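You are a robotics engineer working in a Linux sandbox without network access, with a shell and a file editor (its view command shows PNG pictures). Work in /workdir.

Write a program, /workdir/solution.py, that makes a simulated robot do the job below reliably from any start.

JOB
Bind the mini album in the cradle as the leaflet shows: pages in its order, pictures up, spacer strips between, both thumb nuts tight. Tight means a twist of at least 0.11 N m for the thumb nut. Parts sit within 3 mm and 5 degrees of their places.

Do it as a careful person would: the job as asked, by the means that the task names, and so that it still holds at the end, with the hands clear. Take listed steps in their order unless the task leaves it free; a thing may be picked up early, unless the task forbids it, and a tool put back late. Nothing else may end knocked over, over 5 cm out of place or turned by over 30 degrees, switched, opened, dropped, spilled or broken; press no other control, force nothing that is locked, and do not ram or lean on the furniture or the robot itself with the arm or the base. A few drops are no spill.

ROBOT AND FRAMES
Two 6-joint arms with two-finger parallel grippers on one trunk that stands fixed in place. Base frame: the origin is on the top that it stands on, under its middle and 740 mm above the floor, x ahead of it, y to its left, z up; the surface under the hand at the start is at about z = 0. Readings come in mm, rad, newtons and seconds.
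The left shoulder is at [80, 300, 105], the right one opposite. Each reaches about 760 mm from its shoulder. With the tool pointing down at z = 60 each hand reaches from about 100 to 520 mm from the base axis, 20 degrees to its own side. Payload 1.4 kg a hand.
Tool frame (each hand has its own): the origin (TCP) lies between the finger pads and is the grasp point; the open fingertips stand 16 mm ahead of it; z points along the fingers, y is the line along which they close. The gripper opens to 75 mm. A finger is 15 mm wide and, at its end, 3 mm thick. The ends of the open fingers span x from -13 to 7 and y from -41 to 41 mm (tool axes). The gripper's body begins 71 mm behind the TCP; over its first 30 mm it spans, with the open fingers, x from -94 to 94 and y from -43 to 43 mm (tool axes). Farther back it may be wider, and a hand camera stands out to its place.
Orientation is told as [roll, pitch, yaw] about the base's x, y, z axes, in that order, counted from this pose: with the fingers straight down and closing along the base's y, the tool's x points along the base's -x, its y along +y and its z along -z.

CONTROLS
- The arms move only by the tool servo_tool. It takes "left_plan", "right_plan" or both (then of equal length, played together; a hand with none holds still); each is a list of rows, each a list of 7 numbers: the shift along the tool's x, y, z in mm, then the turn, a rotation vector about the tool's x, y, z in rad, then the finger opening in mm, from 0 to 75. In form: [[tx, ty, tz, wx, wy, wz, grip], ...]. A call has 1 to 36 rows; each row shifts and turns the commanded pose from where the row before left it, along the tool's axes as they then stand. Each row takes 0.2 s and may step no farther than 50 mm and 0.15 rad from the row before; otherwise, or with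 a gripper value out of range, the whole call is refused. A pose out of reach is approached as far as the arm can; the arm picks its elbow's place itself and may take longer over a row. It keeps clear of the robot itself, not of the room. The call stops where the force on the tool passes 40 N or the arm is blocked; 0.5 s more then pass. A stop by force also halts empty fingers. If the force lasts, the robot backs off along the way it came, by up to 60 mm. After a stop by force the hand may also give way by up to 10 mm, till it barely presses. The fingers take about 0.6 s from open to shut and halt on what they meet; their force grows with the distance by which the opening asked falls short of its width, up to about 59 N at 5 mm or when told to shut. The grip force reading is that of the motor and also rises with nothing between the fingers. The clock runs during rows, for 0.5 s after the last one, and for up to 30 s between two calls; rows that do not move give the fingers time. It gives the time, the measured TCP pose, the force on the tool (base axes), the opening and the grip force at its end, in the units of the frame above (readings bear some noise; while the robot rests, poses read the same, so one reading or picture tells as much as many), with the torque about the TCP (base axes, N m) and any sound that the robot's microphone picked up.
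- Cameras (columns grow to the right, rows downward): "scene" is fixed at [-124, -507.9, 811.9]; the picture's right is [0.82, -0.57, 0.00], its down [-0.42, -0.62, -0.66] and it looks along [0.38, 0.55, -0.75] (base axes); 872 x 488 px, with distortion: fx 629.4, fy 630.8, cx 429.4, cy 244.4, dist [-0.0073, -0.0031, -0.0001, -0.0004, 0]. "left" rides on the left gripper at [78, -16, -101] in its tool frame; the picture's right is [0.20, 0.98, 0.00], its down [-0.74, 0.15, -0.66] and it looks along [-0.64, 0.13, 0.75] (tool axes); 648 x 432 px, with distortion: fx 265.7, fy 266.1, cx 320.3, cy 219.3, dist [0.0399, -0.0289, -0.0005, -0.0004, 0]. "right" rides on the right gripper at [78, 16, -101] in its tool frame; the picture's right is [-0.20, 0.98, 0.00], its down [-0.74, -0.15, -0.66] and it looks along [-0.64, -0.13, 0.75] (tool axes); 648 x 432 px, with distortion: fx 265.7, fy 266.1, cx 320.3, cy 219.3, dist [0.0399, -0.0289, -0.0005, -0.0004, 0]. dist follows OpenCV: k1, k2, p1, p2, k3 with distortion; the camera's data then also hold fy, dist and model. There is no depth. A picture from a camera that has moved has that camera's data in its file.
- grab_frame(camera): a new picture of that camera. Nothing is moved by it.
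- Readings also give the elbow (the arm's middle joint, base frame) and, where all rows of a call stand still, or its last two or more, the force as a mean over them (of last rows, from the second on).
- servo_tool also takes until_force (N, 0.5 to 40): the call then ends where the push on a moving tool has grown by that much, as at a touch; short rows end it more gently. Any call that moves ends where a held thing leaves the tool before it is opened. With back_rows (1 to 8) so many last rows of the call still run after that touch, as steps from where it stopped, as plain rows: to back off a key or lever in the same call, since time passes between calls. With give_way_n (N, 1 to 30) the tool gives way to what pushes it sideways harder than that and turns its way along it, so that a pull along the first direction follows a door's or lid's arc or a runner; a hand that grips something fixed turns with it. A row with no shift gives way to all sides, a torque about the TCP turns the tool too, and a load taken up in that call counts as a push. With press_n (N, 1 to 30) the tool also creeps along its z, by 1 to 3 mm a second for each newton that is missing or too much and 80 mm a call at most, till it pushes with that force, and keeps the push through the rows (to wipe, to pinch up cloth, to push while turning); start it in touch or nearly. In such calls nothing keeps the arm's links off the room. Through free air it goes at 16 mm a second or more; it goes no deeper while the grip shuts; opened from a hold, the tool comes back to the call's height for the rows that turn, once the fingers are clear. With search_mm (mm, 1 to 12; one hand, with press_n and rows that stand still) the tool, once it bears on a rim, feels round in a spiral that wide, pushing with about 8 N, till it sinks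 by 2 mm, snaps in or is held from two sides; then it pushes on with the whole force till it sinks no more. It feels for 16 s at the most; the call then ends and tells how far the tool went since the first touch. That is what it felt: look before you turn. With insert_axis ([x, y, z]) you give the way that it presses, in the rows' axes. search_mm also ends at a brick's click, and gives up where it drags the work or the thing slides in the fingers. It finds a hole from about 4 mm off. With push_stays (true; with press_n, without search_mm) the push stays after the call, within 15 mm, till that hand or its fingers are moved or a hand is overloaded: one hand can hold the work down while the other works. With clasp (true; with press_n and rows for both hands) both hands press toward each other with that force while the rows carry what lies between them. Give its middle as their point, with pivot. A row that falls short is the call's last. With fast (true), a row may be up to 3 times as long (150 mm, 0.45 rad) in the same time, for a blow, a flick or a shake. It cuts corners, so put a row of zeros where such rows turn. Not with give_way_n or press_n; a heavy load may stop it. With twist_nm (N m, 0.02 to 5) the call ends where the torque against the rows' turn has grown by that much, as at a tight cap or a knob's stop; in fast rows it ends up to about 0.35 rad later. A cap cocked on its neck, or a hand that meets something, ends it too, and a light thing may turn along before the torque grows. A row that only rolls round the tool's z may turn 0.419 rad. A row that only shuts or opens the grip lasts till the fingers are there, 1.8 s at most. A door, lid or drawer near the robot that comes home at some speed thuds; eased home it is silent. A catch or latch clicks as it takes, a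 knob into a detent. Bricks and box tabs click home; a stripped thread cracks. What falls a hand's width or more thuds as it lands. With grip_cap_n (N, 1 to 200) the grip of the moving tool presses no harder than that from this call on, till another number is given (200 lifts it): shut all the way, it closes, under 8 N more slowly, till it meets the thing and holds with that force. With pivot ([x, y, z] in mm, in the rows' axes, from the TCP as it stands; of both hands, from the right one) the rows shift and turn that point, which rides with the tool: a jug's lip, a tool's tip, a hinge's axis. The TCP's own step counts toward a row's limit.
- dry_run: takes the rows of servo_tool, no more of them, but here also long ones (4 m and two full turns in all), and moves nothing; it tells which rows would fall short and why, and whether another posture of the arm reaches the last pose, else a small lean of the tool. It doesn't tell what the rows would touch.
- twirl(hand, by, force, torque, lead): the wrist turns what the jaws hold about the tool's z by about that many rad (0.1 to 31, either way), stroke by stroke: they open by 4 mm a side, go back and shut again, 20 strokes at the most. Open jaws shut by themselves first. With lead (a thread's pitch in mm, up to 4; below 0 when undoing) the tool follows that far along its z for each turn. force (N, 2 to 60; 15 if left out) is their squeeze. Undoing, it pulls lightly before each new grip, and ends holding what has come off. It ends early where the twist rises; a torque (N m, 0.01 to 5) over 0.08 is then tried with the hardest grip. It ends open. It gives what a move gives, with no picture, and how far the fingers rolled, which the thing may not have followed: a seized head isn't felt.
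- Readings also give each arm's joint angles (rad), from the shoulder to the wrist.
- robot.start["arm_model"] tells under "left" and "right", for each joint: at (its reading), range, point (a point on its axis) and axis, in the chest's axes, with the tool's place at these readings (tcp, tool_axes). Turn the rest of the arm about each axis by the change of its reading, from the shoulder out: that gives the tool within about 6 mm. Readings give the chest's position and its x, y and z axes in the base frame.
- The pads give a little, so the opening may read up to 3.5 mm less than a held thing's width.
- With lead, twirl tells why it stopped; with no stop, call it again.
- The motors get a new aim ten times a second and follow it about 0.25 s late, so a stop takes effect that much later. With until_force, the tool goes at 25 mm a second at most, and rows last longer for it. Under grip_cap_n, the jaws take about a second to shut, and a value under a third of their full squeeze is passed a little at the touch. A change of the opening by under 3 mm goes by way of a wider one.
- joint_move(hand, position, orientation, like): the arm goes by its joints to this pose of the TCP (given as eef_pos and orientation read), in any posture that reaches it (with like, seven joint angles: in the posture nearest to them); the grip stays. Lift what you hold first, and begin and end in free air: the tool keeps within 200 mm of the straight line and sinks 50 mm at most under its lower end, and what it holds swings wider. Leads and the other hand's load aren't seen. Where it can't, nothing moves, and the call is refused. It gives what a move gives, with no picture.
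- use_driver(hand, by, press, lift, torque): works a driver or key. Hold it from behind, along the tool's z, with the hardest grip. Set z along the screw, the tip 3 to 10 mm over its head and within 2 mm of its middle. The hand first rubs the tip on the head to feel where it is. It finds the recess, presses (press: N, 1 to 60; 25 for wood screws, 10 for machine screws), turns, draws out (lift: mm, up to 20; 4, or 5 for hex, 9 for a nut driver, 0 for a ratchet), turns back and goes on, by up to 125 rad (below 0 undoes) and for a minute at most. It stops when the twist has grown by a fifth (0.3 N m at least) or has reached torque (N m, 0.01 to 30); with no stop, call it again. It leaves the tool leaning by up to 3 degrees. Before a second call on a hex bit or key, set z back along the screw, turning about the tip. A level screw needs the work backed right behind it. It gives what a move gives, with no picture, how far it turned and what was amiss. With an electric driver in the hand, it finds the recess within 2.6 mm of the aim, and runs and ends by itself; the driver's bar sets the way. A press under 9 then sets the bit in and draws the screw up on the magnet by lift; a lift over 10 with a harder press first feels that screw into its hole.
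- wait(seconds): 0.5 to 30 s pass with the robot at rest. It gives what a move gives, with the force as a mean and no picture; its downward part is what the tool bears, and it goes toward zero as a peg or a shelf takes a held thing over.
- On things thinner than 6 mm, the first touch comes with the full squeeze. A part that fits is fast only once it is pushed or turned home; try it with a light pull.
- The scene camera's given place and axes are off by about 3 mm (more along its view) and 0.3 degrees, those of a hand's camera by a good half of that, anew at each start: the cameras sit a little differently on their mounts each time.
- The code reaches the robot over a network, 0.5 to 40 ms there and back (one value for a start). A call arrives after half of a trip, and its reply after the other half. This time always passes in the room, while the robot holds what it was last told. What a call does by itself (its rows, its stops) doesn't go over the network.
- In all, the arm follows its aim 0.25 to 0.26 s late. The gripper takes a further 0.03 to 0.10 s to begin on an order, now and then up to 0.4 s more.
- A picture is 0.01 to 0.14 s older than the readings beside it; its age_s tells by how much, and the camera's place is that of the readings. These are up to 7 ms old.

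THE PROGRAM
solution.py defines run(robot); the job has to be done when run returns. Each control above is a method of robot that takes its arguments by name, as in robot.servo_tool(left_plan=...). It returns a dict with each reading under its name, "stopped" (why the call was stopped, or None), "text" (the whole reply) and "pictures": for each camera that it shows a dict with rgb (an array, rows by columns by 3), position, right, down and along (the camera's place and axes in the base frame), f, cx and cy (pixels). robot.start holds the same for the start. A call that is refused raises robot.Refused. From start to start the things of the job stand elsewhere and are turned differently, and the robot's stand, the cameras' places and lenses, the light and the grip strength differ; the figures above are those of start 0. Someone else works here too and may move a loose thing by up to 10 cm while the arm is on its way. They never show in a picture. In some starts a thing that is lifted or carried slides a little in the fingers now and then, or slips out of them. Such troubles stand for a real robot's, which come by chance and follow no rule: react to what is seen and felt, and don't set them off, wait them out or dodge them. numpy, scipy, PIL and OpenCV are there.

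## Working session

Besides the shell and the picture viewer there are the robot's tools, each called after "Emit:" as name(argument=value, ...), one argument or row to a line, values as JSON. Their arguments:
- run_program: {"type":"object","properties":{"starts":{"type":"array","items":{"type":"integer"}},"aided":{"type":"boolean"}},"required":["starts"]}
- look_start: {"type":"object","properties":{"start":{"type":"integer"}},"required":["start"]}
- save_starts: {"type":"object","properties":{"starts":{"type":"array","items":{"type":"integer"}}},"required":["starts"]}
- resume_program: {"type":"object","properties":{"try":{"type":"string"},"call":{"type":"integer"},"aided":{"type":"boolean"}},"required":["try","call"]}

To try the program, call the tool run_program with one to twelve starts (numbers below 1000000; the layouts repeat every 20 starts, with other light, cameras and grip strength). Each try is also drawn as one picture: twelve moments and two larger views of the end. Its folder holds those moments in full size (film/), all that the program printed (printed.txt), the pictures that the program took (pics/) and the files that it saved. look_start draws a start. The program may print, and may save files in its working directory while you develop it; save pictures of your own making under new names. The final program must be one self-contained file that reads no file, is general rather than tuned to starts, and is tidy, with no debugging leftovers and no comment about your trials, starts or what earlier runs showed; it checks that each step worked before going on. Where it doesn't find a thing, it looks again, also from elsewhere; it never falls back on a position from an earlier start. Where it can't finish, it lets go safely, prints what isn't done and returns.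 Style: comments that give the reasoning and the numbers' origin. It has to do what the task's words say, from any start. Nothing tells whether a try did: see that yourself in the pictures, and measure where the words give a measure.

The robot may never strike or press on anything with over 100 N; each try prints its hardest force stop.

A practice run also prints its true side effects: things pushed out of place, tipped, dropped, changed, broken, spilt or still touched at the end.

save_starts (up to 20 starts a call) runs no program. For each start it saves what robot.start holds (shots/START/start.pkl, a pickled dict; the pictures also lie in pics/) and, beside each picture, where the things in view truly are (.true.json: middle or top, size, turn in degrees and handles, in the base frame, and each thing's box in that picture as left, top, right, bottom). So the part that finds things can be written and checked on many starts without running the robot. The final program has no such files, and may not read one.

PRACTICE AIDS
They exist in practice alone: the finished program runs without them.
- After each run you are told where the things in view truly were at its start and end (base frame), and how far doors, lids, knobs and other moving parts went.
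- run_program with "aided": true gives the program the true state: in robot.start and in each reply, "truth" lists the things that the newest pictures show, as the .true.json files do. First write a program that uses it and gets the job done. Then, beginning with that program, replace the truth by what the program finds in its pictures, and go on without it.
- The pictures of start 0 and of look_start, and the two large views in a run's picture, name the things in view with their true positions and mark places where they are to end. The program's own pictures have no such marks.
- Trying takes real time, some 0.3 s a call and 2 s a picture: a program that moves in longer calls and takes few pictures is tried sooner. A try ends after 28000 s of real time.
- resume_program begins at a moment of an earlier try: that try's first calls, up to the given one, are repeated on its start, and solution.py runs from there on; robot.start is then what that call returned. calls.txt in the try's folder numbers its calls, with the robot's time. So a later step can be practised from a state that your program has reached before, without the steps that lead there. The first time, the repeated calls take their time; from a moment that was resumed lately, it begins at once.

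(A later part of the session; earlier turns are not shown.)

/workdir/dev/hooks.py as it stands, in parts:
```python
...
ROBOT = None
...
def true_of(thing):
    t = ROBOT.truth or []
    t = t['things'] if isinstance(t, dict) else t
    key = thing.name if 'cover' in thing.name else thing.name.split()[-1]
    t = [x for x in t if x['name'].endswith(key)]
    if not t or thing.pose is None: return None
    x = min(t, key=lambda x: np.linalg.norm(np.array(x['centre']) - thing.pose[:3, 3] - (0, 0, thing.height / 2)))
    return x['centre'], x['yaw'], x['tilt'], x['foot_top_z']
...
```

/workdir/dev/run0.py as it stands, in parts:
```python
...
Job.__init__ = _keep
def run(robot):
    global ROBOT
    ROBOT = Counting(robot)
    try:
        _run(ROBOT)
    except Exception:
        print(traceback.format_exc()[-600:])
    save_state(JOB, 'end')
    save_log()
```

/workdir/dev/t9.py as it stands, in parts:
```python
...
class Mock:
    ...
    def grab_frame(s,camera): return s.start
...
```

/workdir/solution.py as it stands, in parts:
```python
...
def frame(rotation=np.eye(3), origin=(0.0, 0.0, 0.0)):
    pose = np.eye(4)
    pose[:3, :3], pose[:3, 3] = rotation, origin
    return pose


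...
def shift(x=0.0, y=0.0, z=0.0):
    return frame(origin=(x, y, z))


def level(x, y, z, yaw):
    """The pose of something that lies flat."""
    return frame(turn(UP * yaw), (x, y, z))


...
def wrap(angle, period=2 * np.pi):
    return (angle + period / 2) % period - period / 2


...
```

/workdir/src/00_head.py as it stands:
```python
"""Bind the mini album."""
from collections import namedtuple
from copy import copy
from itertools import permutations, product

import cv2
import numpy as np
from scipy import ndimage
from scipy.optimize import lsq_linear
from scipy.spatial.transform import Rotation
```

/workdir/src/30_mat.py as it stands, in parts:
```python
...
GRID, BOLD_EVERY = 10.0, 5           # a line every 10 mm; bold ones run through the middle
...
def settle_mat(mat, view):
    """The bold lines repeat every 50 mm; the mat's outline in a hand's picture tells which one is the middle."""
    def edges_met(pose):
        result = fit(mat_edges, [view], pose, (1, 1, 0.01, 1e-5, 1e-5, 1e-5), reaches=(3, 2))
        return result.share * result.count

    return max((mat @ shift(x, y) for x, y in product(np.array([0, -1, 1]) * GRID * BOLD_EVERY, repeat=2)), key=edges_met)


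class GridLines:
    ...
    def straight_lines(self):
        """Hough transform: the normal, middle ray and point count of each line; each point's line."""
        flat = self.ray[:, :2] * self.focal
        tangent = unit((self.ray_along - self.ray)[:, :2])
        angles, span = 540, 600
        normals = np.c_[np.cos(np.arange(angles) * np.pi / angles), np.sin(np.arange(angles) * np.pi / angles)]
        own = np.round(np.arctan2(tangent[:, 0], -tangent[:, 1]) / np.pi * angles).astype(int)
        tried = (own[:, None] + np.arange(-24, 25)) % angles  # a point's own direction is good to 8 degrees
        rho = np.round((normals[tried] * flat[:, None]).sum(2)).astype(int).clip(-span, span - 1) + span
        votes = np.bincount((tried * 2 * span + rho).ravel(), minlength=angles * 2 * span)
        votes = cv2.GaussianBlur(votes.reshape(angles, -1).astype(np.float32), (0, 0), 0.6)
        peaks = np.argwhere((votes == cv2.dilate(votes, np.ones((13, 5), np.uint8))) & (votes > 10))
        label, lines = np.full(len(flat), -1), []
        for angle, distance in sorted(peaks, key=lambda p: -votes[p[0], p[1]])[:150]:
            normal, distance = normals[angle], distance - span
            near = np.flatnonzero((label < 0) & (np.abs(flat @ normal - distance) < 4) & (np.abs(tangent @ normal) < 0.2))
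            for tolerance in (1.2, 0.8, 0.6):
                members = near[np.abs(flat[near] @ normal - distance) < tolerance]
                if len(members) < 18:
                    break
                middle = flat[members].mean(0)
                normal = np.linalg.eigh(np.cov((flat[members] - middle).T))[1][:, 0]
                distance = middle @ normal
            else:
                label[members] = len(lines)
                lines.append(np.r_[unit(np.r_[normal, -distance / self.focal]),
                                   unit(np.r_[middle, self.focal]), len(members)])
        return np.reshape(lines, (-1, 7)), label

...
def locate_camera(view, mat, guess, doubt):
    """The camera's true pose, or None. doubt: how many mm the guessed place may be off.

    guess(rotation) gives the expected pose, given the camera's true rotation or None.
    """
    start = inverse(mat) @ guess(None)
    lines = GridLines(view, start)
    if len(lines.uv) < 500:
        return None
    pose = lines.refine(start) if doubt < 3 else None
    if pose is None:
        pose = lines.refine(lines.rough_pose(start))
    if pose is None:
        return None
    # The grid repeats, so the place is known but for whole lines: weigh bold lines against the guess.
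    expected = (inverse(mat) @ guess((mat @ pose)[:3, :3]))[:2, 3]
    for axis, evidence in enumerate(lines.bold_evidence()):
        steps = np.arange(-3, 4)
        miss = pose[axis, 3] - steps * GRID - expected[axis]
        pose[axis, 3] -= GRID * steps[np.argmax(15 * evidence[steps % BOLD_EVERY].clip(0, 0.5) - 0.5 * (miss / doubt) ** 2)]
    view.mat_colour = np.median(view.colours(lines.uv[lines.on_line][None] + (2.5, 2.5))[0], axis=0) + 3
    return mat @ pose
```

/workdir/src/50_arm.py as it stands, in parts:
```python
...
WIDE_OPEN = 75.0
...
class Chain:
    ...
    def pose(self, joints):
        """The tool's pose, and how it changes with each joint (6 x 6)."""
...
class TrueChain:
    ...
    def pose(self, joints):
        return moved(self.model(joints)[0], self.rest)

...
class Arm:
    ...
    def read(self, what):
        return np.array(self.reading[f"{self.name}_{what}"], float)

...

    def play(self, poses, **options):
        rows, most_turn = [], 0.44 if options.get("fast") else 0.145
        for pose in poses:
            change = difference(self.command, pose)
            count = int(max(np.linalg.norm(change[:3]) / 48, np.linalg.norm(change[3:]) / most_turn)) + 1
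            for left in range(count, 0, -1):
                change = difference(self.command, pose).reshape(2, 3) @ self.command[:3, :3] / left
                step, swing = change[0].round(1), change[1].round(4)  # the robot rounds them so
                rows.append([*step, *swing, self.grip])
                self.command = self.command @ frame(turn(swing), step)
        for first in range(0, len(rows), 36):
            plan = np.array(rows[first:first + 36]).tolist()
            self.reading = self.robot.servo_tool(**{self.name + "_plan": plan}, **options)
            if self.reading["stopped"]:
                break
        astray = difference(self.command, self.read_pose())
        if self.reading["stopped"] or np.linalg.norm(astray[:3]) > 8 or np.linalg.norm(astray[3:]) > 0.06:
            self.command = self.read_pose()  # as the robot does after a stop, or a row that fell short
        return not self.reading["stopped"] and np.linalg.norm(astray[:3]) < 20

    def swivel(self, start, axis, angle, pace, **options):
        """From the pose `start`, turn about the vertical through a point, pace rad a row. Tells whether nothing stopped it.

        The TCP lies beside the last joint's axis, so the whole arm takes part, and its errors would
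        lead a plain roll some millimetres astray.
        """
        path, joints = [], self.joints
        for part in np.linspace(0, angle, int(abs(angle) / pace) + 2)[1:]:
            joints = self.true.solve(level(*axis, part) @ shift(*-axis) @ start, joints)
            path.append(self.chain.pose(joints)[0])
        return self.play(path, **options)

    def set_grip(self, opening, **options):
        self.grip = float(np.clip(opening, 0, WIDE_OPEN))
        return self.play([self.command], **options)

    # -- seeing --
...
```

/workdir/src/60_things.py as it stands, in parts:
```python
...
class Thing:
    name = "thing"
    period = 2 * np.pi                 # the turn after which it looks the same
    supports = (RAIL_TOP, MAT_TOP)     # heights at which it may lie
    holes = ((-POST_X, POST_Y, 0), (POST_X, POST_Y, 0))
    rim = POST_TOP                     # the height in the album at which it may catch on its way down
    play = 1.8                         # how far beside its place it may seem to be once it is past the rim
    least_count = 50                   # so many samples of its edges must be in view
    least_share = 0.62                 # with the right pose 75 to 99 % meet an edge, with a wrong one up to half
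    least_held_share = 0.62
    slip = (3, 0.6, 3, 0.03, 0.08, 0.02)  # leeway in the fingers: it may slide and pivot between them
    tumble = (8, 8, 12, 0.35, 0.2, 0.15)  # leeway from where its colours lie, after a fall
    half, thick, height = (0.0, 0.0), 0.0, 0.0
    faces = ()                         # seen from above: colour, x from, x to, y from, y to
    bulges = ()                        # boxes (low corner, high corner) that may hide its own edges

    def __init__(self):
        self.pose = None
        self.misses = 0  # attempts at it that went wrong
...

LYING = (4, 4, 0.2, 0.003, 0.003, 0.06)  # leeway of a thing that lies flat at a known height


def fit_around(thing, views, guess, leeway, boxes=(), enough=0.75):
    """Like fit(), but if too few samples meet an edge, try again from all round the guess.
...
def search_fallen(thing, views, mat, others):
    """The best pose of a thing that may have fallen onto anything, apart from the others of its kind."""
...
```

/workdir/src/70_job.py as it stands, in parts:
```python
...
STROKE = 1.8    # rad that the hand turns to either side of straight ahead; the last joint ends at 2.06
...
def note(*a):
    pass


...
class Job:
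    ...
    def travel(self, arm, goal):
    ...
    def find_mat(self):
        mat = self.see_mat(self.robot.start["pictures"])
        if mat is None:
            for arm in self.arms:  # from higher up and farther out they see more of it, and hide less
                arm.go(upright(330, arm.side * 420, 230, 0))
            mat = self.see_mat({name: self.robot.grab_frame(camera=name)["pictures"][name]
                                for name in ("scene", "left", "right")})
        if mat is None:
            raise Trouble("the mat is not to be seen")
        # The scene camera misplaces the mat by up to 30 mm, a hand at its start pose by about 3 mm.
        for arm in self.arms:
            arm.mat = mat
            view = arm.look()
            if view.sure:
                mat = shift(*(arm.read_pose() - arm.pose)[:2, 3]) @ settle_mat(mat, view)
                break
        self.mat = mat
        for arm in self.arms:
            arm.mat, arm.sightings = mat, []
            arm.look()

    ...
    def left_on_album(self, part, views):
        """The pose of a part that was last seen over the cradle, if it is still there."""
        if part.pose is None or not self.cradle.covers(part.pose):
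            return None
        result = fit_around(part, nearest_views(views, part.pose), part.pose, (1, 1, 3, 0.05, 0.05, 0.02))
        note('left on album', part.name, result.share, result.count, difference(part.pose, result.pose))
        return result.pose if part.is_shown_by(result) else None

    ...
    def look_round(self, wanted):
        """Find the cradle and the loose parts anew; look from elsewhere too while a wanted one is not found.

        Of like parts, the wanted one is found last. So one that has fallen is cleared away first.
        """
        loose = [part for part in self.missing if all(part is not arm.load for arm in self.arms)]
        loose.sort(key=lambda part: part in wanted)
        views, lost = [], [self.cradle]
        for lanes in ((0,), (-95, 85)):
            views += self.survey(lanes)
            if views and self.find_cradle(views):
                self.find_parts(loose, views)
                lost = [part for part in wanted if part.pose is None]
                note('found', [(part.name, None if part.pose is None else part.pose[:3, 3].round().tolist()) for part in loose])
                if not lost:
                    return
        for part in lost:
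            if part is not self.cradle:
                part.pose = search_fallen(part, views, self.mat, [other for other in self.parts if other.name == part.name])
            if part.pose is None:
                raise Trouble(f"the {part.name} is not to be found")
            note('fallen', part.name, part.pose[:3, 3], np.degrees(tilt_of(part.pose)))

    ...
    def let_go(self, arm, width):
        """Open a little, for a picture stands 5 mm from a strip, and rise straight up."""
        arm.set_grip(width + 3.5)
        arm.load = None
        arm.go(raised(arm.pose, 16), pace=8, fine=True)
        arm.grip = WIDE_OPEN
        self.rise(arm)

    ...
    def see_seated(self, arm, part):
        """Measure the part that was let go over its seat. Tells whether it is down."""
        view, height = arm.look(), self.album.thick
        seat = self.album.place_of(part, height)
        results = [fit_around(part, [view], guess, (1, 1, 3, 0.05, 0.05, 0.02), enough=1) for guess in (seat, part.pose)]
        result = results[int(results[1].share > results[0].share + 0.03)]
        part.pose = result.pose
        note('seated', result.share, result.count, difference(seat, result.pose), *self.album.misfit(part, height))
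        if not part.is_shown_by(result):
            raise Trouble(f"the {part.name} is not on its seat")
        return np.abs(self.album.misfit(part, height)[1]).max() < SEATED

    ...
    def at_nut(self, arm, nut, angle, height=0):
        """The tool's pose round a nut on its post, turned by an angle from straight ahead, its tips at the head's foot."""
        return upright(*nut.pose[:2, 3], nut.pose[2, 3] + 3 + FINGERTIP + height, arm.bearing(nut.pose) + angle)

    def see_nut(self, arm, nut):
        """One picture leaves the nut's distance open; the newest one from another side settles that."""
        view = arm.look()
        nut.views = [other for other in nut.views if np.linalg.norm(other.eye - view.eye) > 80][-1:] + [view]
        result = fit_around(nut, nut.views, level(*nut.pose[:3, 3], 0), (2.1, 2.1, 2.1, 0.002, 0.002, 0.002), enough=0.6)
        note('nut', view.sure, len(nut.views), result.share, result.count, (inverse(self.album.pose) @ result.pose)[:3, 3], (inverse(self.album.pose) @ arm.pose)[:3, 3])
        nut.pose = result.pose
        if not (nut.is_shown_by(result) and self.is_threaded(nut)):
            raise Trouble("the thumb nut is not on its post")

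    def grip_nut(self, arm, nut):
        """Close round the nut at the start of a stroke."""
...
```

```bash
cd /workdir; cat > /tmp/ed.py <<'EOF'
def edit(p,pairs):
    s=open(p).read()
    for a,b in pairs:
        assert s.count(a)==1,(a,s.count(a)); s=s.replace(a,b)
    open(p,'w').write(s)
EOF
python - <<'EOF'
exec(open('/tmp/ed.py').read())
edit('src/30_mat.py',[
('''    return max((mat @ shift(x, y) for x, y in product(np.array([0, -1, 1]) * GRID * BOLD_EVERY, repeat=2)), key=edges_met)
''','''    steps = np.array([0, -1, 1]) * GRID * BOLD_EVERY
    return max((mat @ shift(x, y) for x, y in product(steps, steps)), key=edges_met)
'''),
('''            near = np.flatnonzero((label < 0) & (np.abs(flat @ normal - distance) < 4) & (np.abs(tangent @ normal) < 0.2))
''','''            near = np.flatnonzero((label < 0) & (np.abs(flat @ normal - distance) < 4)
                                  & (np.abs(tangent @ normal) < 0.2))
'''),
('''        pose[axis, 3] -= GRID * steps[np.argmax(15 * evidence[steps % BOLD_EVERY].clip(0, 0.5) - 0.5 * (miss / doubt) ** 2)]
''','''        odds = 15 * evidence[steps % BOLD_EVERY].clip(0, 0.5) - 0.5 * (miss / doubt) ** 2
        pose[axis, 3] -= GRID * steps[odds.argmax()]
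'''),
])
edit('src/50_arm.py',[
('''        """From the pose `start`, turn about the vertical through a point, pace rad a row. Tells whether nothing stopped it.

''','''        """From the pose `start`, turn about the vertical through a point, pace rad a row.

'''),
('''        return self.play(path, **options)

    def set_grip(self, opening, **options):
        self.grip = float(np.clip(opening, 0, WIDE_OPEN))
        return self.play([self.command], **options)
''','''        self.play(path, **options)

    def set_grip(self, opening, **options):
        self.grip = float(np.clip(opening, 0, WIDE_OPEN))
        self.play([self.command], **options)
'''),
('''    def play(self, poses, **options):
''','''    def play(self, poses, **options):
        """Send poses, as the arm reads them, in rows of 50 mm and 0.15 rad at most (fast ones 0.45 rad)."""
'''),
])
edit('src/70_job.py',[
('''                part.pose = search_fallen(part, views, self.mat, [other for other in self.parts if other.name == part.name])
''','''                alike = [other for other in self.parts if other.name == part.name]
                part.pose = search_fallen(part, views, self.mat, alike)
'''),
('''        results = [fit_around(part, [view], guess, (1, 1, 3, 0.05, 0.05, 0.02), enough=1) for guess in (seat, part.pose)]
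''','''        results = [fit_around(part, [view], guess, ON_POSTS, enough=1) for guess in (seat, part.pose)]
'''),
('part.pose, (1, 1, 3, 0.05, 0.05, 0.02))','part.pose, ON_POSTS)'),
('''        """The tool's pose round a nut on its post, turned by an angle from straight ahead, its tips at the head's foot."""''',
 '''        """The tool's pose round a nut, turned by an angle from straight ahead, its tips at the head's foot."""'''),
('''        result = fit_around(nut, nut.views, level(*nut.pose[:3, 3], 0), (2.1, 2.1, 2.1, 0.002, 0.002, 0.002), enough=0.6)
''','''        leeway = (2.1, 2.1, 2.1, 0.002, 0.002, 0.002)
        result = fit_around(nut, nut.views, level(*nut.pose[:3, 3], 0), leeway, enough=nut.least_share + 0.1)
'''),
('''        # The scene camera misplaces the mat by up to 30 mm, a hand at its start pose by about 3 mm.
''','''        # A slanting look from afar may misplace the mat by 30 mm; a hand's own place is known to about 3 mm.
'''),
])
edit('src/60_things.py',[
('''LYING = (4, 4, 0.2, 0.003, 0.003, 0.06)  # leeway of a thing that lies flat at a known height
''','''LYING = (4, 4, 0.2, 0.003, 0.003, 0.06)  # leeway of a thing that lies flat at a known height
ON_POSTS = (1, 1, 3, 0.05, 0.05, 0.02)   # and of one that may have caught anywhere on the posts
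'''),
('''    least_share = 0.62                 # with the right pose 75 to 99 % meet an edge, with a wrong one up to half
    least_held_share = 0.62
''','''    least_share = 0.62                 # with the right pose over 75 % of them meet an edge, by chance about half
    least_held_share = 0.62            # the same between the fingers
'''),
])
open('src/00_head.py','w').write('''"""Bind the mini album: stack cover, strips and pages on the posts, then tighten both thumb nuts.

The holes leave half a millimetre round the posts, while the arms' readings are off by several
millimetres and degrees. So nothing relies on the readings alone:

1. The grid on the cutting mat locates a hand's camera in every picture, and these sightings
   calibrate that arm as the work goes on.
2. Each thing is found by its colours, then measured by fitting its edges to the pictures: where
   it lies, how it sits in the fingers, and where it has come to rest.
3. The pages' order is read from the leaflet.
4. Each step checks its result. If that is amiss, the robot looks round anew and tries again.
"""
from collections import namedtuple
from copy import copy
from itertools import permutations, product

import cv2
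import numpy as np
from scipy import ndimage
from scipy.optimize import lsq_linear
from scipy.spatial.transform import Rotation
''')
open('src/80_run.py','w').write('''def run(robot):
    job = Job(robot)
    for step in (job.bind, job.clear_hands):
        try:
            step()
        except (Trouble, robot.Refused, ValueError) as trouble:  # a fit without a solution raises the last
            print(f"Stopped: {trouble}.")
    if job.missing:
        print("Not done: " + ", ".join(part.name for part in job.missing) + ".")
    else:
        print("The album is bound and both nuts are tight.")
''')
open('build.py','w').write('''import glob,sys,re
files=sorted(glob.glob('/workdir/src/[0-9]*.py'))+['/workdir/dev/'+a for a in sys.argv[1:]]
text='\\n\\n\\n'.join(open(f).read().strip('\\n') for f in files)+'\\n'
if len(sys.argv)==1:
    text=text.replace('def note(*a):\\n    pass\\n\\n\\n','')
    text=re.sub(r'(?m)^ *note\\(.*\\n','',text)
    assert 'note(' not in text
open('/workdir/solution.py','w').write(text)
compile(text,'solution.py','exec'); print('built',len(text.split('\\n')),'lines')
''')
EOF
python build.py; awk 'length>120{print FNR": "length}' solution.py; python -c "
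import numpy as np; print(issubclass(np.linalg.LinAlgError,ValueError))"
cat > dev/twist1.py <<'EOF'
# after the job: at what moment does each nut turn on?
_bind = Job.bind
def _bind_and_measure(job):
    _bind(job)
    note('DONE')
    for nut in job.nuts:
        arm = job.working
        arm.grip, nut.views = nut.width + 14, ()
        job.travel(arm, job.at_nut(arm, nut, 0, 20)); job.see_nut(arm, nut)
        job.travel(arm, job.at_nut(arm, nut, STROKE, 20))
        job.grip_nut(arm, nut)
        arm.set_grip(0, grip_cap_n=200)
        start = frame(arm.pose[:3, :3], np.r_[nut.pose[:2, 3], arm.pose[2, 3]]); out = []; y0 = true_of(nut)[1]
        for k in range(7):
            arm.swivel(level(*nut.pose[:3, 3], -0.05 * k) @ shift(*-nut.pose[:3, 3]) @ start, nut.pose[:3, 3], -0.05, 0.06)
            r = ROBOT.wait(seconds=1.0); m = r[arm.name + '_moment'][2]
            ROBOT.grab_frame(camera=arm.name)
            out.append('%.2f/%d' % (m, wrap(y0 - true_of(nut)[1], 360)))
        print('twist/turn', *out)
        job.let_go(arm, nut.width + 8)
Job.bind = _bind_and_measure
EOF
python build.py hooks.py run0.py twist1.py
```

```text
built 1827 lines
True
built 1965 lines
```

Emit:
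run_program(
  starts=[43,8,9,45,46,47,49,51,54,55,57,138],
  aided=true,
)

```text
start 43: the program ran to its end; ended at 1023 s after 823 calls; force stops 0; side effects: none; picture: runs/042_start43/film.png
truly, at the start (base frame, mm): binding cradle middle [280.0, 20.0, 23.0], turned -90.0 degrees; post cover middle [275.0, -295.0, 42.0], turned -90.0 degrees; spacer strip middle [232.0, -145.0, 22.0], turned -89.0 degrees; album page middle [385.0, 181.0, 23.0], turned -87.0 degrees; spacer strip middle [286.0, -145.0, 22.0], turned -92.0 degrees; album page middle [275.0, 331.0, 23.0], turned -89.0 degrees; spacer strip middle [340.0, -145.0, 22.0], turned -90.0 degrees; album page middle [385.0, 331.0, 23.0], turned -91.0 degrees; spacer strip middle [394.0, -145.0, 22.0], turned -88.0 degrees; album page middle [275.0, 181.0, 23.0], turned -93.0 degrees; spacer strip middle [448.0, -145.0, 22.0], turned -91.0 degrees; patterned cover middle [385.0, -295.0, 22.0], turned -92.0 degrees; thumb nut middle [410.0, 55.0, 14.0], turned 90.0 degrees; thumb nut middle [410.0, -15.0, 14.0], turned 90.0 degrees; drying rest middle [330.0, -295.0, 14.0], turned -90.0 degrees; drying rest middle [330.0, 335.0, 14.0], turned -90.0 degrees
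truly, at the end (base frame, mm): binding cradle middle [280.0, 20.0, 23.0], turned -90.0 degrees; post cover middle [280.0, 21.0, 54.0], turned -91.0 degrees; spacer strip middle [299.0, 20.0, 37.0], turned -91.0 degrees; album page middle [280.0, 15.0, 42.0], turned -91.0 degrees; spacer strip middle [300.0, 21.0, 50.0], turned -91.0 degrees; album page middle [281.0, 16.0, 48.0], turned -91.0 degrees; spacer strip middle [300.0, 20.0, 56.0], turned -91.0 degrees; album page middle [281.0, 15.0, 55.0], turned -91.0 degrees; spacer strip middle [300.0, 20.0, 63.0], turned 89.0 degrees; album page middle [281.0, 16.0, 61.0], turned -91.0 degrees; spacer strip middle [300.0, 21.0, 43.0], turned 89.0 degrees; patterned cover middle [281.0, 20.0, 66.0], turned -91.0 degrees; thumb nut middle [300.0, 55.0, 74.0], turned 62.0 degrees; thumb nut middle [299.0, -15.0, 74.0], turned 102.0 degrees; drying rest middle [330.0, 335.0, 14.0], turned -90.0 degrees; drying rest middle [330.0, -295.0, 14.0], turned -90.0 degrees
Trouble: the post cover caught on its way down.
Trouble: the spacer strip is not in sight.
twist/turn 0.19/1 0.28/3 0.30/6 0.34/9 0.40/11 0.39/14 0.54/16
twist/turn 0.21/3 0.27/5 0.28/8 0.30/10 0.30/12 0.32/13 0.28/14
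The album is bound and both nuts are tight.

start 8: the program ran to its end; ended at 876 s after 729 calls; force stops 0; side effects: none; picture: runs/042_start8/film.png
truly, at the start (base frame, mm): binding cradle middle [280.0, 70.0, 23.0], turned -90.0 degrees; post cover middle [275.0, -245.0, 42.0], turned -90.0 degrees; spacer strip middle [232.0, -95.0, 22.0], turned -89.0 degrees; album page middle [385.0, 231.0, 23.0], turned -87.0 degrees; spacer strip middle [286.0, -95.0, 22.0], turned -92.0 degrees; album page middle [275.0, 381.0, 23.0], turned -89.0 degrees; spacer strip middle [340.0, -95.0, 22.0], turned -90.0 degrees; album page middle [385.0, 381.0, 23.0], turned -91.0 degrees; spacer strip middle [394.0, -95.0, 22.0], turned -88.0 degrees; album page middle [275.0, 231.0, 23.0], turned -93.0 degrees; spacer strip middle [448.0, -95.0, 22.0], turned -91.0 degrees; patterned cover middle [385.0, -245.0, 22.0], turned -92.0 degrees; thumb nut middle [410.0, 105.0, 14.0], turned 90.0 degrees; thumb nut middle [410.0, 35.0, 14.0], turned 90.0 degrees; drying rest middle [330.0, -245.0, 14.0], turned -90.0 degrees; drying rest middle [330.0, 235.0, 14.0], turned -90.0 degrees
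truly, at the end (base frame, mm): binding cradle middle [280.0, 70.0, 23.0], turned -90.0 degrees; post cover middle [280.0, 71.0, 54.0], turned -91.0 degrees; album page middle [280.0, 66.0, 42.0], turned -91.0 degrees; spacer strip middle [299.0, 70.0, 56.0], turned -91.0 degrees; album page middle [280.0, 67.0, 48.0], turned -91.0 degrees; spacer strip middle [299.0, 70.0, 43.0], turned -91.0 degrees; album page middle [280.0, 66.0, 55.0], turned -92.0 degrees; spacer strip middle [299.0, 70.0, 50.0], turned -91.0 degrees; album page middle [280.0, 66.0, 61.0], turned -91.0 degrees; patterned cover middle [280.0, 70.0, 66.0], turned -92.0 degrees; thumb nut middle [299.0, 35.0, 73.0], turned 55.0 degrees; thumb nut middle [300.0, 105.0, 73.0], turned 64.0 degrees; drying rest middle [330.0, 385.0, 14.0], turned -90.0 degrees; drying rest middle [330.0, -245.0, 14.0], turned -90.0 degrees; drying rest middle [330.0, 235.0, 14.0], turned -90.0 degrees; drying rest middle [340.0, -95.0, 14.0], turned -90.0 degrees
twist/turn 0.17/2 0.23/2 0.29/3 0.33/4 0.33/6 0.36/8 0.35/11
twist/turn 0.21/1 0.22/1 0.25/2 0.36/4 0.33/6 0.33/8 0.39/11
The album is bound and both nuts are tight.

start 9: the program ran to its end; ended at 867 s after 733 calls; force stops 0; side effects: none; picture: runs/042_start9/film.png
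truly, at the start (base frame, mm): binding cradle middle [230.0, -30.0, 23.0], turned -90.0 degrees; post cover middle [225.0, -345.0, 42.0], turned -90.0 degrees; spacer strip middle [182.0, -195.0, 22.0], turned -89.0 degrees; album page middle [335.0, 131.0, 23.0], turned -87.0 degrees; spacer strip middle [236.0, -195.0, 22.0], turned -92.0 degrees; album page middle [225.0, 281.0, 23.0], turned -89.0 degrees; spacer strip middle [290.0, -195.0, 22.0], turned -90.0 degrees; album page middle [335.0, 281.0, 23.0], turned -91.0 degrees; spacer strip middle [344.0, -195.0, 22.0], turned -88.0 degrees; album page middle [225.0, 131.0, 23.0], turned -93.0 degrees; spacer strip middle [398.0, -195.0, 22.0], turned -91.0 degrees; patterned cover middle [335.0, -345.0, 22.0], turned -92.0 degrees; thumb nut middle [360.0, 5.0, 14.0], turned 90.0 degrees; thumb nut middle [360.0, -65.0, 14.0], turned 90.0 degrees; drying rest middle [280.0, 285.0, 14.0], turned -90.0 degrees; drying rest middle [280.0, -345.0, 14.0], turned -90.0 degrees
truly, at the end (base frame, mm): binding cradle middle [230.0, -30.0, 23.0], turned -90.0 degrees; post cover middle [230.0, -29.0, 54.0], turned -91.0 degrees; spacer strip middle [249.0, -30.0, 56.0], turned -91.0 degrees; album page middle [230.0, -34.0, 42.0], turned -91.0 degrees; spacer strip middle [249.0, -30.0, 43.0], turned -91.0 degrees; album page middle [230.0, -34.0, 48.0], turned -91.0 degrees; spacer strip middle [249.0, -30.0, 50.0], turned -91.0 degrees; album page middle [230.0, -34.0, 55.0], turned -91.0 degrees; album page middle [230.0, -34.0, 61.0], turned -91.0 degrees; spacer strip middle [249.0, -30.0, 63.0], turned -91.0 degrees; patterned cover middle [231.0, -29.0, 66.0], turned -91.0 degrees; thumb nut middle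 [250.0, 5.0, 73.0], turned 53.0 degrees; thumb nut middle [248.0, -65.0, 73.0], turned 94.0 degrees; drying rest middle [280.0, -345.0, 14.0], turned -90.0 degrees; drying rest middle [280.0, 285.0, 14.0], turned -90.0 degrees; drying rest middle [290.0, -195.0, 14.0], turned -90.0 degrees
twist/turn 0.24/1 0.23/1 0.20/2 0.20/2 0.25/2 0.33/3 0.40/6
twist/turn 0.24/1 0.32/3 0.31/6 0.33/8 0.34/10 0.34/13 0.35/14
The album is bound and both nuts are tight.

start 45: the program ran to its end; ended at 850 s after 716 calls; force stops 0; side effects: none; picture: runs/042_start45/film.png
truly, at the start (base frame, mm): binding cradle middle [280.0, 70.0, 23.0], turned -90.0 degrees; post cover middle [275.0, -245.0, 42.0], turned -90.0 degrees; spacer strip middle [232.0, -95.0, 22.0], turned -89.0 degrees; album page middle [385.0, 231.0, 23.0], turned -87.0 degrees; spacer strip middle [286.0, -95.0, 22.0], turned -92.0 degrees; album page middle [275.0, 381.0, 23.0], turned -89.0 degrees; spacer strip middle [340.0, -95.0, 22.0], turned -90.0 degrees; album page middle [385.0, 381.0, 23.0], turned -91.0 degrees; spacer strip middle [394.0, -95.0, 22.0], turned -88.0 degrees; album page middle [275.0, 231.0, 23.0], turned -93.0 degrees; spacer strip middle [448.0, -95.0, 22.0], turned -91.0 degrees; patterned cover middle [385.0, -245.0, 22.0], turned -92.0 degrees; thumb nut middle [410.0, 105.0, 14.0], turned 90.0 degrees; thumb nut middle [410.0, 35.0, 14.0], turned 90.0 degrees; drying rest middle [330.0, 235.0, 14.0], turned -90.0 degrees; drying rest middle [330.0, -245.0, 14.0], turned -90.0 degrees
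truly, at the end (base frame, mm): binding cradle middle [280.0, 70.0, 23.0], turned -90.0 degrees; post cover middle [280.0, 70.0, 54.0], turned -91.0 degrees; album page middle [281.0, 65.0, 42.0], turned -90.0 degrees; album page middle [280.0, 65.0, 48.0], turned -91.0 degrees; spacer strip middle [300.0, 70.0, 50.0], turned -91.0 degrees; album page middle [280.0, 65.0, 55.0], turned -91.0 degrees; album page middle [280.0, 65.0, 61.0], turned -91.0 degrees; patterned cover middle [280.0, 70.0, 66.0], turned -91.0 degrees; thumb nut middle [299.0, 35.0, 73.0], turned 57.0 degrees; thumb nut middle [300.0, 105.0, 73.0], turned 5.0 degrees; drying rest middle [330.0, 385.0, 14.0], turned -90.0 degrees; drying rest middle [330.0, -245.0, 14.0], turned -90.0 degrees; drying rest middle [330.0, 235.0, 14.0], turned -90.0 degrees; drying rest middle [340.0, -95.0, 14.0], turned -90.0 degrees; napkin middle [258.0, -682.0, 23.0], its own corners [[278.0, -654.0, 2.0], [309.0, -723.0, 20.0], [333.0, -735.0, 47.0], [165.0, -749.0, 0.0]], 27% lying open; project board middle [340.0, 70.0, 4.0], turned -90.0 degrees
twist/turn 0.22/1 0.31/2 0.31/4 0.37/6 0.37/9 0.40/11 0.38/13
twist/turn 0.18/1 0.28/2 0.30/4 0.31/6 0.31/9 0.36/11 0.37/13
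The album is bound and both nuts are tight.

start 46: the program ran to its end; ended at 827 s after 658 calls; force stops 0; side effects: none; picture: runs/042_start46/film.png
truly, at the start (base frame, mm): binding cradle middle [230.0, 20.0, 23.0], turned -90.0 degrees; post cover middle [225.0, -295.0, 42.0], turned -90.0 degrees; spacer strip middle [182.0, -145.0, 22.0], turned -89.0 degrees; album page middle [335.0, 181.0, 23.0], turned -87.0 degrees; spacer strip middle [236.0, -145.0, 22.0], turned -92.0 degrees; album page middle [225.0, 331.0, 23.0], turned -89.0 degrees; spacer strip middle [290.0, -145.0, 22.0], turned -90.0 degrees; album page middle [335.0, 331.0, 23.0], turned -91.0 degrees; spacer strip middle [344.0, -145.0, 22.0], turned -88.0 degrees; album page middle [225.0, 181.0, 23.0], turned -93.0 degrees; spacer strip middle [398.0, -145.0, 22.0], turned -91.0 degrees; patterned cover middle [335.0, -295.0, 22.0], turned -92.0 degrees; thumb nut middle [360.0, 55.0, 14.0], turned 90.0 degrees; thumb nut middle [365.0, 3.0, 14.0], turned -169.0 degrees; drying rest middle [280.0, -295.0, 14.0], turned -90.0 degrees; drying rest middle [280.0, 335.0, 14.0], turned -90.0 degrees
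truly, at the end (base frame, mm): binding cradle middle [230.0, 20.0, 23.0], turned -90.0 degrees; post cover middle [230.0, 20.0, 54.0], turned -91.0 degrees; spacer strip middle [250.0, 20.0, 50.0], turned -91.0 degrees; album page middle [230.0, 15.0, 42.0], turned -91.0 degrees; album page middle [229.0, 15.0, 48.0], turned -91.0 degrees; album page middle [230.0, 16.0, 55.0], turned -91.0 degrees; album page middle [230.0, 16.0, 61.0], turned -91.0 degrees; patterned cover middle [230.0, 20.0, 66.0], turned -91.0 degrees; thumb nut middle [248.0, -15.0, 74.0], turned 72.0 degrees; thumb nut middle [250.0, 55.0, 74.0], turned 171.0 degrees; drying rest middle [280.0, 335.0, 14.0], turned -90.0 degrees; drying rest middle [280.0, -295.0, 14.0], turned -90.0 degrees; drying rest middle [280.0, 185.0, 14.0], turned -90.0 degrees; drying rest middle [290.0, -145.0, 14.0], turned -90.0 degrees; napkin middle [208.0, -732.0, 23.0], its own corners [[228.0, -704.0, 2.0], [259.0, -773.0, 20.0], [283.0, -785.0, 47.0], [115.0, -799.0, 0.0]], 27% lying open; project board middle [290.0, 20.0, 4.0], turned -90.0 degrees
twist/turn 0.13/1 0.24/2 0.25/2 0.36/3 0.35/5 0.37/8 0.38/10
twist/turn 0.20/0 0.28/2 0.24/4 0.24/4 0.20/5 0.23/5 0.29/7
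The album is bound and both nuts are tight.

start 47: the program ran to its end; ended at 859 s after 701 calls; force stops 0; side effects: none; picture: runs/042_start47/film.png
truly, at the start (base frame, mm): binding cradle middle [280.0, 20.0, 23.0], turned -90.0 degrees; post cover middle [275.0, -295.0, 42.0], turned -90.0 degrees; spacer strip middle [232.0, -145.0, 22.0], turned -89.0 degrees; album page middle [385.0, 181.0, 23.0], turned -87.0 degrees; spacer strip middle [286.0, -145.0, 22.0], turned -92.0 degrees; album page middle [275.0, 331.0, 23.0], turned -89.0 degrees; spacer strip middle [340.0, -145.0, 22.0], turned -90.0 degrees; album page middle [385.0, 331.0, 23.0], turned -91.0 degrees; spacer strip middle [394.0, -145.0, 22.0], turned -88.0 degrees; album page middle [275.0, 181.0, 23.0], turned -93.0 degrees; spacer strip middle [448.0, -145.0, 22.0], turned -91.0 degrees; patterned cover middle [385.0, -295.0, 22.0], turned -92.0 degrees; thumb nut middle [410.0, 55.0, 14.0], turned 90.0 degrees; thumb nut middle [423.0, -20.0, 14.0], turned 135.0 degrees; drying rest middle [330.0, -295.0, 14.0], turned -90.0 degrees; drying rest middle [330.0, 335.0, 14.0], turned -90.0 degrees
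truly, at the end (base frame, mm): binding cradle middle [280.0, 20.0, 23.0], turned -90.0 degrees; post cover middle [280.0, 21.0, 54.0], turned -91.0 degrees; spacer strip middle [299.0, 20.0, 50.0], turned -91.0 degrees; album page middle [280.0, 16.0, 42.0], turned -91.0 degrees; spacer strip middle [299.0, 21.0, 56.0], turned -91.0 degrees; album page middle [280.0, 16.0, 48.0], turned -91.0 degrees; spacer strip middle [299.0, 20.0, 37.0], turned 89.0 degrees; album page middle [280.0, 16.0, 55.0], turned -91.0 degrees; spacer strip middle [299.0, 20.0, 43.0], turned -91.0 degrees; album page middle [280.0, 17.0, 61.0], turned -91.0 degrees; spacer strip middle [300.0, 20.0, 63.0], turned 89.0 degrees; patterned cover middle [280.0, 21.0, 66.0], turned -91.0 degrees; thumb nut middle [299.0, 55.0, 74.0], turned 11.0 degrees; thumb nut middle [298.0, -15.0, 74.0], turned 149.0 degrees; drying rest middle [330.0, 335.0, 14.0], turned -90.0 degrees; drying rest middle [330.0, -295.0, 14.0], turned -90.0 degrees
twist/turn 0.22/1 0.24/3 0.29/5 0.23/6 0.26/6 0.19/6 0.21/7
twist/turn 0.20/1 0.26/4 0.25/7 0.29/9 0.33/12 0.36/15 0.40/17
The album is bound and both nuts are tight.

start 49: the program ran to its end; ended at 828 s after 655 calls; force stops 0; side effects: none; picture: runs/042_start49/film.png
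truly, at the start (base frame, mm): binding cradle middle [230.0, -30.0, 23.0], turned -90.0 degrees; post cover middle [225.0, -345.0, 42.0], turned -90.0 degrees; spacer strip middle [182.0, -195.0, 22.0], turned -89.0 degrees; album page middle [335.0, 131.0, 23.0], turned -87.0 degrees; spacer strip middle [236.0, -195.0, 22.0], turned -92.0 degrees; album page middle [225.0, 281.0, 23.0], turned -89.0 degrees; spacer strip middle [290.0, -195.0, 22.0], turned -90.0 degrees; album page middle [335.0, 281.0, 23.0], turned -91.0 degrees; spacer strip middle [344.0, -195.0, 22.0], turned -88.0 degrees; album page middle [225.0, 131.0, 23.0], turned -93.0 degrees; spacer strip middle [398.0, -195.0, 22.0], turned -91.0 degrees; patterned cover middle [335.0, -345.0, 22.0], turned -92.0 degrees; thumb nut middle [360.0, 5.0, 14.0], turned 90.0 degrees; thumb nut middle [360.0, -65.0, 14.0], turned 90.0 degrees; drying rest middle [280.0, 285.0, 14.0], turned -90.0 degrees; drying rest middle [280.0, -345.0, 14.0], turned -90.0 degrees
truly, at the end (base frame, mm): binding cradle middle [230.0, -30.0, 23.0], turned -90.0 degrees; post cover middle [230.0, -30.0, 54.0], turned -91.0 degrees; spacer strip middle [250.0, -30.0, 43.0], turned -91.0 degrees; album page middle [231.0, -34.0, 42.0], turned -91.0 degrees; spacer strip middle [250.0, -30.0, 56.0], turned -91.0 degrees; album page middle [230.0, -34.0, 48.0], turned -91.0 degrees; album page middle [229.0, -34.0, 55.0], turned -91.0 degrees; spacer strip middle [249.0, -29.0, 50.0], turned -91.0 degrees; album page middle [230.0, -34.0, 61.0], turned -91.0 degrees; spacer strip middle [250.0, -30.0, 63.0], turned -91.0 degrees; patterned cover middle [231.0, -30.0, 66.0], turned -91.0 degrees; thumb nut middle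 [250.0, 5.0, 73.0], turned 9.0 degrees; thumb nut middle [248.0, -65.0, 73.0], turned 94.0 degrees; drying rest middle [280.0, -345.0, 14.0], turned -90.0 degrees; drying rest middle [280.0, 285.0, 14.0], turned -90.0 degrees; drying rest middle [290.0, -195.0, 14.0], turned -90.0 degrees
twist/turn 0.22/0 0.26/1 0.26/2 0.32/4 0.35/6 0.32/9 0.39/11
twist/turn 0.21/1 0.26/3 0.26/4 0.23/4 0.28/5 0.33/6 0.30/9
The album is bound and both nuts are tight.

start 51: the program ran to its end; ended at 883 s after 694 calls; force stops 0; side effects: none; picture: runs/042_start51/film.png
truly, at the start (base frame, mm): binding cradle middle [230.0, 20.0, 23.0], turned -90.0 degrees; post cover middle [225.0, -295.0, 42.0], turned -90.0 degrees; spacer strip middle [182.0, -145.0, 22.0], turned -89.0 degrees; album page middle [335.0, 181.0, 23.0], turned -87.0 degrees; spacer strip middle [236.0, -145.0, 22.0], turned -92.0 degrees; album page middle [225.0, 331.0, 23.0], turned -89.0 degrees; spacer strip middle [290.0, -145.0, 22.0], turned -90.0 degrees; album page middle [335.0, 331.0, 23.0], turned -91.0 degrees; spacer strip middle [344.0, -145.0, 22.0], turned -88.0 degrees; album page middle [225.0, 181.0, 23.0], turned -93.0 degrees; spacer strip middle [398.0, -145.0, 22.0], turned -91.0 degrees; patterned cover middle [335.0, -295.0, 22.0], turned -92.0 degrees; thumb nut middle [360.0, 55.0, 14.0], turned 90.0 degrees; thumb nut middle [360.0, -15.0, 14.0], turned 90.0 degrees; drying rest middle [280.0, 335.0, 14.0], turned -90.0 degrees; drying rest middle [280.0, -295.0, 14.0], turned -90.0 degrees
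truly, at the end (base frame, mm): binding cradle middle [230.0, 20.0, 23.0], turned -90.0 degrees; post cover middle [230.0, 20.0, 54.0], turned -91.0 degrees; spacer strip middle [250.0, 19.0, 43.0], turned -91.0 degrees; album page middle [230.0, 15.0, 42.0], turned -91.0 degrees; album page middle [230.0, 15.0, 48.0], turned -91.0 degrees; spacer strip middle [249.0, 19.0, 50.0], turned -91.0 degrees; album page middle [230.0, 15.0, 55.0], turned -91.0 degrees; spacer strip middle [249.0, 20.0, 37.0], turned 89.0 degrees; album page middle [230.0, 15.0, 61.0], turned -92.0 degrees; patterned cover middle [230.0, 20.0, 66.0], turned -92.0 degrees; thumb nut middle [248.0, -15.0, 73.0], turned 53.0 degrees; thumb nut middle [249.0, 55.0, 73.0], turned -99.0 degrees; drying rest middle [280.0, 335.0, 14.0], turned -90.0 degrees; drying rest middle [280.0, -295.0, 14.0], turned -90.0 degrees; drying rest middle [280.0, 185.0, 14.0], turned -90.0 degrees; drying rest middle [290.0, -145.0, 14.0], turned -90.0 degrees
twist/turn 0.24/0 0.29/3 0.32/6 0.38/8 0.38/11 0.38/13 0.41/16
twist/turn 0.25/1 0.23/3 0.28/6 0.30/9 0.36/11 0.34/14 0.41/16
The album is bound and both nuts are tight.

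start 54: the program ran to its end; ended at 821 s after 656 calls; force stops 0; side effects: none; picture: runs/042_start54/film.png
truly, at the start (base frame, mm): binding cradle middle [230.0, 20.0, 23.0], turned -90.0 degrees; post cover middle [225.0, -295.0, 42.0], turned -90.0 degrees; spacer strip middle [182.0, -145.0, 22.0], turned -89.0 degrees; album page middle [335.0, 181.0, 23.0], turned -87.0 degrees; spacer strip middle [236.0, -145.0, 22.0], turned -92.0 degrees; album page middle [225.0, 331.0, 23.0], turned -89.0 degrees; spacer strip middle [290.0, -145.0, 22.0], turned -90.0 degrees; album page middle [335.0, 331.0, 23.0], turned -91.0 degrees; spacer strip middle [344.0, -145.0, 22.0], turned -88.0 degrees; album page middle [225.0, 181.0, 23.0], turned -93.0 degrees; spacer strip middle [398.0, -145.0, 22.0], turned -91.0 degrees; patterned cover middle [335.0, -295.0, 22.0], turned -92.0 degrees; thumb nut middle [360.0, 55.0, 14.0], turned 90.0 degrees; thumb nut middle [342.0, -3.0, 14.0], turned -89.0 degrees; drying rest middle [280.0, -295.0, 14.0], turned -90.0 degrees; drying rest middle [280.0, 335.0, 14.0], turned -90.0 degrees
truly, at the end (base frame, mm): binding cradle middle [230.0, 20.0, 23.0], turned -90.0 degrees; post cover middle [230.0, 20.0, 54.0], turned -91.0 degrees; album page middle [230.0, 15.0, 42.0], turned -91.0 degrees; album page middle [230.0, 15.0, 48.0], turned -91.0 degrees; album page middle [230.0, 15.0, 55.0], turned -91.0 degrees; album page middle [229.0, 15.0, 61.0], turned -91.0 degrees; patterned cover middle [230.0, 19.0, 66.0], turned -91.0 degrees; thumb nut middle [249.0, 55.0, 73.0], turned 51.0 degrees; thumb nut middle [248.0, -15.0, 73.0], turned -93.0 degrees; drying rest middle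 [280.0, 335.0, 14.0], turned -90.0 degrees; drying rest middle [280.0, -295.0, 14.0], turned -90.0 degrees; drying rest middle [280.0, 185.0, 14.0], turned -90.0 degrees; drying rest middle [290.0, -145.0, 14.0], turned -90.0 degrees; napkin middle [208.0, -732.0, 23.0], its own corners [[228.0, -704.0, 2.0], [259.0, -773.0, 20.0], [283.0, -785.0, 47.0], [115.0, -799.0, 0.0]], 27% lying open; project board middle [290.0, 20.0, 4.0], turned -90.0 degrees; pen pot middle [595.0, -535.0, 49.0], turned 90.0 degrees
twist/turn 0.25/1 0.32/3 0.32/5 0.32/8 0.36/10 0.40/12 0.42/15
twist/turn 0.31/1 0.29/3 0.32/6 0.33/8 0.40/11 0.37/13 0.37/16
The album is bound and both nuts are tight.

start 55: the program ran to its end; ended at 893 s after 713 calls; force stops 1, the hardest at 42 N; side effects: none; picture: runs/042_start55/film.png
truly, at the start (base frame, mm): binding cradle middle [234.0, 51.0, 23.0], turned 12.0 degrees; post cover middle [225.0, -245.0, 42.0], turned -90.0 degrees; spacer strip middle [182.0, -95.0, 22.0], turned -89.0 degrees; album page middle [335.0, 231.0, 23.0], turned -87.0 degrees; spacer strip middle [236.0, -95.0, 22.0], turned -92.0 degrees; album page middle [225.0, 381.0, 23.0], turned -89.0 degrees; spacer strip middle [290.0, -95.0, 22.0], turned -90.0 degrees; album page middle [335.0, 381.0, 23.0], turned -91.0 degrees; spacer strip middle [344.0, -95.0, 22.0], turned -88.0 degrees; album page middle [225.0, 231.0, 23.0], turned -93.0 degrees; spacer strip middle [398.0, -95.0, 22.0], turned -91.0 degrees; patterned cover middle [335.0, -245.0, 22.0], turned -92.0 degrees; thumb nut middle [360.0, 105.0, 14.0], turned 90.0 degrees; thumb nut middle [360.0, 35.0, 14.0], turned 90.0 degrees; drying rest middle [280.0, -245.0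, 14.0], turned -90.0 degrees; drying rest middle [280.0, 235.0, 14.0], turned -90.0 degrees
truly, at the end (base frame, mm): binding cradle middle [234.0, 51.0, 23.0], turned 12.0 degrees; post cover middle [351.0, 81.0, 36.0], turned 129.0 degrees; spacer strip middle [335.0, 68.0, 28.0], turned 130.0 degrees; album page middle [346.0, 84.0, 25.0], turned 130.0 degrees; spacer strip middle [337.0, 68.0, 41.0], turned 129.0 degrees; album page middle [347.0, 83.0, 31.0], turned 130.0 degrees; spacer strip middle [335.0, 67.0, 22.0], turned 130.0 degrees; album page middle [349.0, 84.0, 37.0], turned 129.0 degrees; spacer strip middle [338.0, 68.0, 47.0], turned 130.0 degrees; album page middle [349.0, 84.0, 44.0], turned 130.0 degrees; spacer strip middle [336.0, 69.0, 34.0], turned 129.0 degrees; patterned cover middle [352.0, 81.0, 48.0], turned 130.0 degrees; thumb nut middle [317.0, 96.0, 60.0], turned 3.0 degrees; thumb nut middle [362.0, 42.0, 62.0], turned 63.0 degrees; drying rest middle [280.0, 385.0, 14.0], turned -90.0 degrees; drying rest middle [280.0, -245.0, 14.0], turned -90.0 degrees
Trouble: the thumb nut caught on its way down.
Trouble: the album is no longer where it was.
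Trouble: the album is no longer where it was.
Trouble: the album is no longer where it was.
Trouble: the album is no longer where it was.
Stopped: 5 attempts at the thumb nut have failed.
Not done: thumb nut.

start 57: the program ran to its end; ended at 886 s after 713 calls; force stops 0; side effects: none; picture: runs/042_start57/film.png
truly, at the start (base frame, mm): binding cradle middle [230.0, 20.0, 23.0], turned -90.0 degrees; post cover middle [225.0, -295.0, 42.0], turned -90.0 degrees; spacer strip middle [182.0, -145.0, 22.0], turned -89.0 degrees; album page middle [335.0, 181.0, 23.0], turned -87.0 degrees; spacer strip middle [236.0, -145.0, 22.0], turned -92.0 degrees; album page middle [225.0, 331.0, 23.0], turned -89.0 degrees; spacer strip middle [290.0, -145.0, 22.0], turned -90.0 degrees; album page middle [335.0, 331.0, 23.0], turned -91.0 degrees; spacer strip middle [344.0, -145.0, 22.0], turned -88.0 degrees; album page middle [225.0, 181.0, 23.0], turned -93.0 degrees; spacer strip middle [398.0, -145.0, 22.0], turned -91.0 degrees; patterned cover middle [335.0, -295.0, 22.0], turned -92.0 degrees; thumb nut middle [368.0, 65.0, 14.0], turned -97.0 degrees; thumb nut middle [372.0, 3.0, 14.0], turned -136.0 degrees; drying rest middle [280.0, 335.0, 14.0], turned -90.0 degrees; drying rest middle [280.0, -295.0, 14.0], turned -90.0 degrees
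truly, at the end (base frame, mm): binding cradle middle [230.0, 20.0, 23.0], turned -90.0 degrees; post cover middle [230.0, 20.0, 54.0], turned -91.0 degrees; spacer strip middle [249.0, 20.0, 50.0], turned -92.0 degrees; album page middle [231.0, 15.0, 42.0], turned -91.0 degrees; spacer strip middle [249.0, 20.0, 56.0], turned -92.0 degrees; album page middle [231.0, 16.0, 48.0], turned -91.0 degrees; spacer strip middle [250.0, 19.0, 37.0], turned -91.0 degrees; album page middle [230.0, 15.0, 55.0], turned -92.0 degrees; spacer strip middle [250.0, 19.0, 43.0], turned -91.0 degrees; album page middle [230.0, 15.0, 61.0], turned -92.0 degrees; patterned cover middle [230.0, 20.0, 66.0], turned -92.0 degrees; thumb nut middle [248.0, -15.0, 74.0], turned -128.0 degrees; thumb nut middle [250.0, 55.0, 74.0], turned -159.0 degrees; drying rest middle [280.0, 335.0, 14.0], turned -90.0 degrees; drying rest middle [280.0, -295.0, 14.0], turned -90.0 degrees; drying rest middle [280.0, 185.0, 14.0], turned -90.0 degrees
twist/turn 0.16/1 0.23/1 0.30/2 0.36/5 0.33/7 0.39/9 0.36/12
twist/turn 0.21/1 0.29/4 0.29/6 0.28/9 0.34/12 0.32/14 0.40/17
The album is bound and both nuts are tight.

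start 138: the program ran to its end; ended at 849 s after 683 calls; force stops 0; side effects: none; picture: runs/042_start138/film.png
truly, at the start (base frame, mm): binding cradle middle [230.0, 20.0, 23.0], turned -90.0 degrees; post cover middle [225.0, -295.0, 42.0], turned -90.0 degrees; spacer strip middle [182.0, -145.0, 22.0], turned -89.0 degrees; album page middle [335.0, 181.0, 23.0], turned -87.0 degrees; spacer strip middle [236.0, -145.0, 22.0], turned -92.0 degrees; album page middle [225.0, 331.0, 23.0], turned -89.0 degrees; spacer strip middle [290.0, -145.0, 22.0], turned -90.0 degrees; album page middle [335.0, 331.0, 23.0], turned -91.0 degrees; spacer strip middle [344.0, -145.0, 22.0], turned -88.0 degrees; album page middle [225.0, 181.0, 23.0], turned -93.0 degrees; spacer strip middle [398.0, -145.0, 22.0], turned -91.0 degrees; patterned cover middle [335.0, -295.0, 22.0], turned -92.0 degrees; thumb nut middle [360.0, 55.0, 14.0], turned 90.0 degrees; thumb nut middle [360.0, -15.0, 14.0], turned 90.0 degrees; drying rest middle [280.0, -295.0, 14.0], turned -90.0 degrees; drying rest middle [280.0, 335.0, 14.0], turned -90.0 degrees
truly, at the end (base frame, mm): binding cradle middle [230.0, 20.0, 23.0], turned -90.0 degrees; post cover middle [230.0, 21.0, 54.0], turned -91.0 degrees; album page middle [230.0, 16.0, 42.0], turned -91.0 degrees; album page middle [230.0, 17.0, 48.0], turned -91.0 degrees; album page middle [230.0, 16.0, 55.0], turned -91.0 degrees; album page middle [230.0, 17.0, 61.0], turned -91.0 degrees; patterned cover middle [231.0, 21.0, 66.0], turned -91.0 degrees; thumb nut middle [249.0, 55.0, 73.0], turned 49.0 degrees; thumb nut middle [248.0, -15.0, 73.0], turned 98.0 degrees; drying rest middle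 [280.0, 335.0, 14.0], turned -90.0 degrees; drying rest middle [280.0, -295.0, 14.0], turned -90.0 degrees; drying rest middle [280.0, 185.0, 14.0], turned -90.0 degrees; drying rest middle [290.0, -145.0, 14.0], turned -90.0 degrees; napkin middle [208.0, -732.0, 23.0], its own corners [[228.0, -704.0, 2.0], [259.0, -773.0, 20.0], [283.0, -785.0, 47.0], [115.0, -799.0, 0.0]], 27% lying open; project board middle [290.0, 20.0, 4.0], turned -90.0 degrees; pen pot middle [595.0, -535.0, 49.0], turned 90.0 degrees
twist/turn 0.25/2 0.32/4 0.28/4 0.24/5 0.19/5 0.24/6 0.30/6
twist/turn 0.23/2 0.30/4 0.31/7 0.36/9 0.37/12 0.35/15 0.43/17
The album is bound and both nuts are tight.
```

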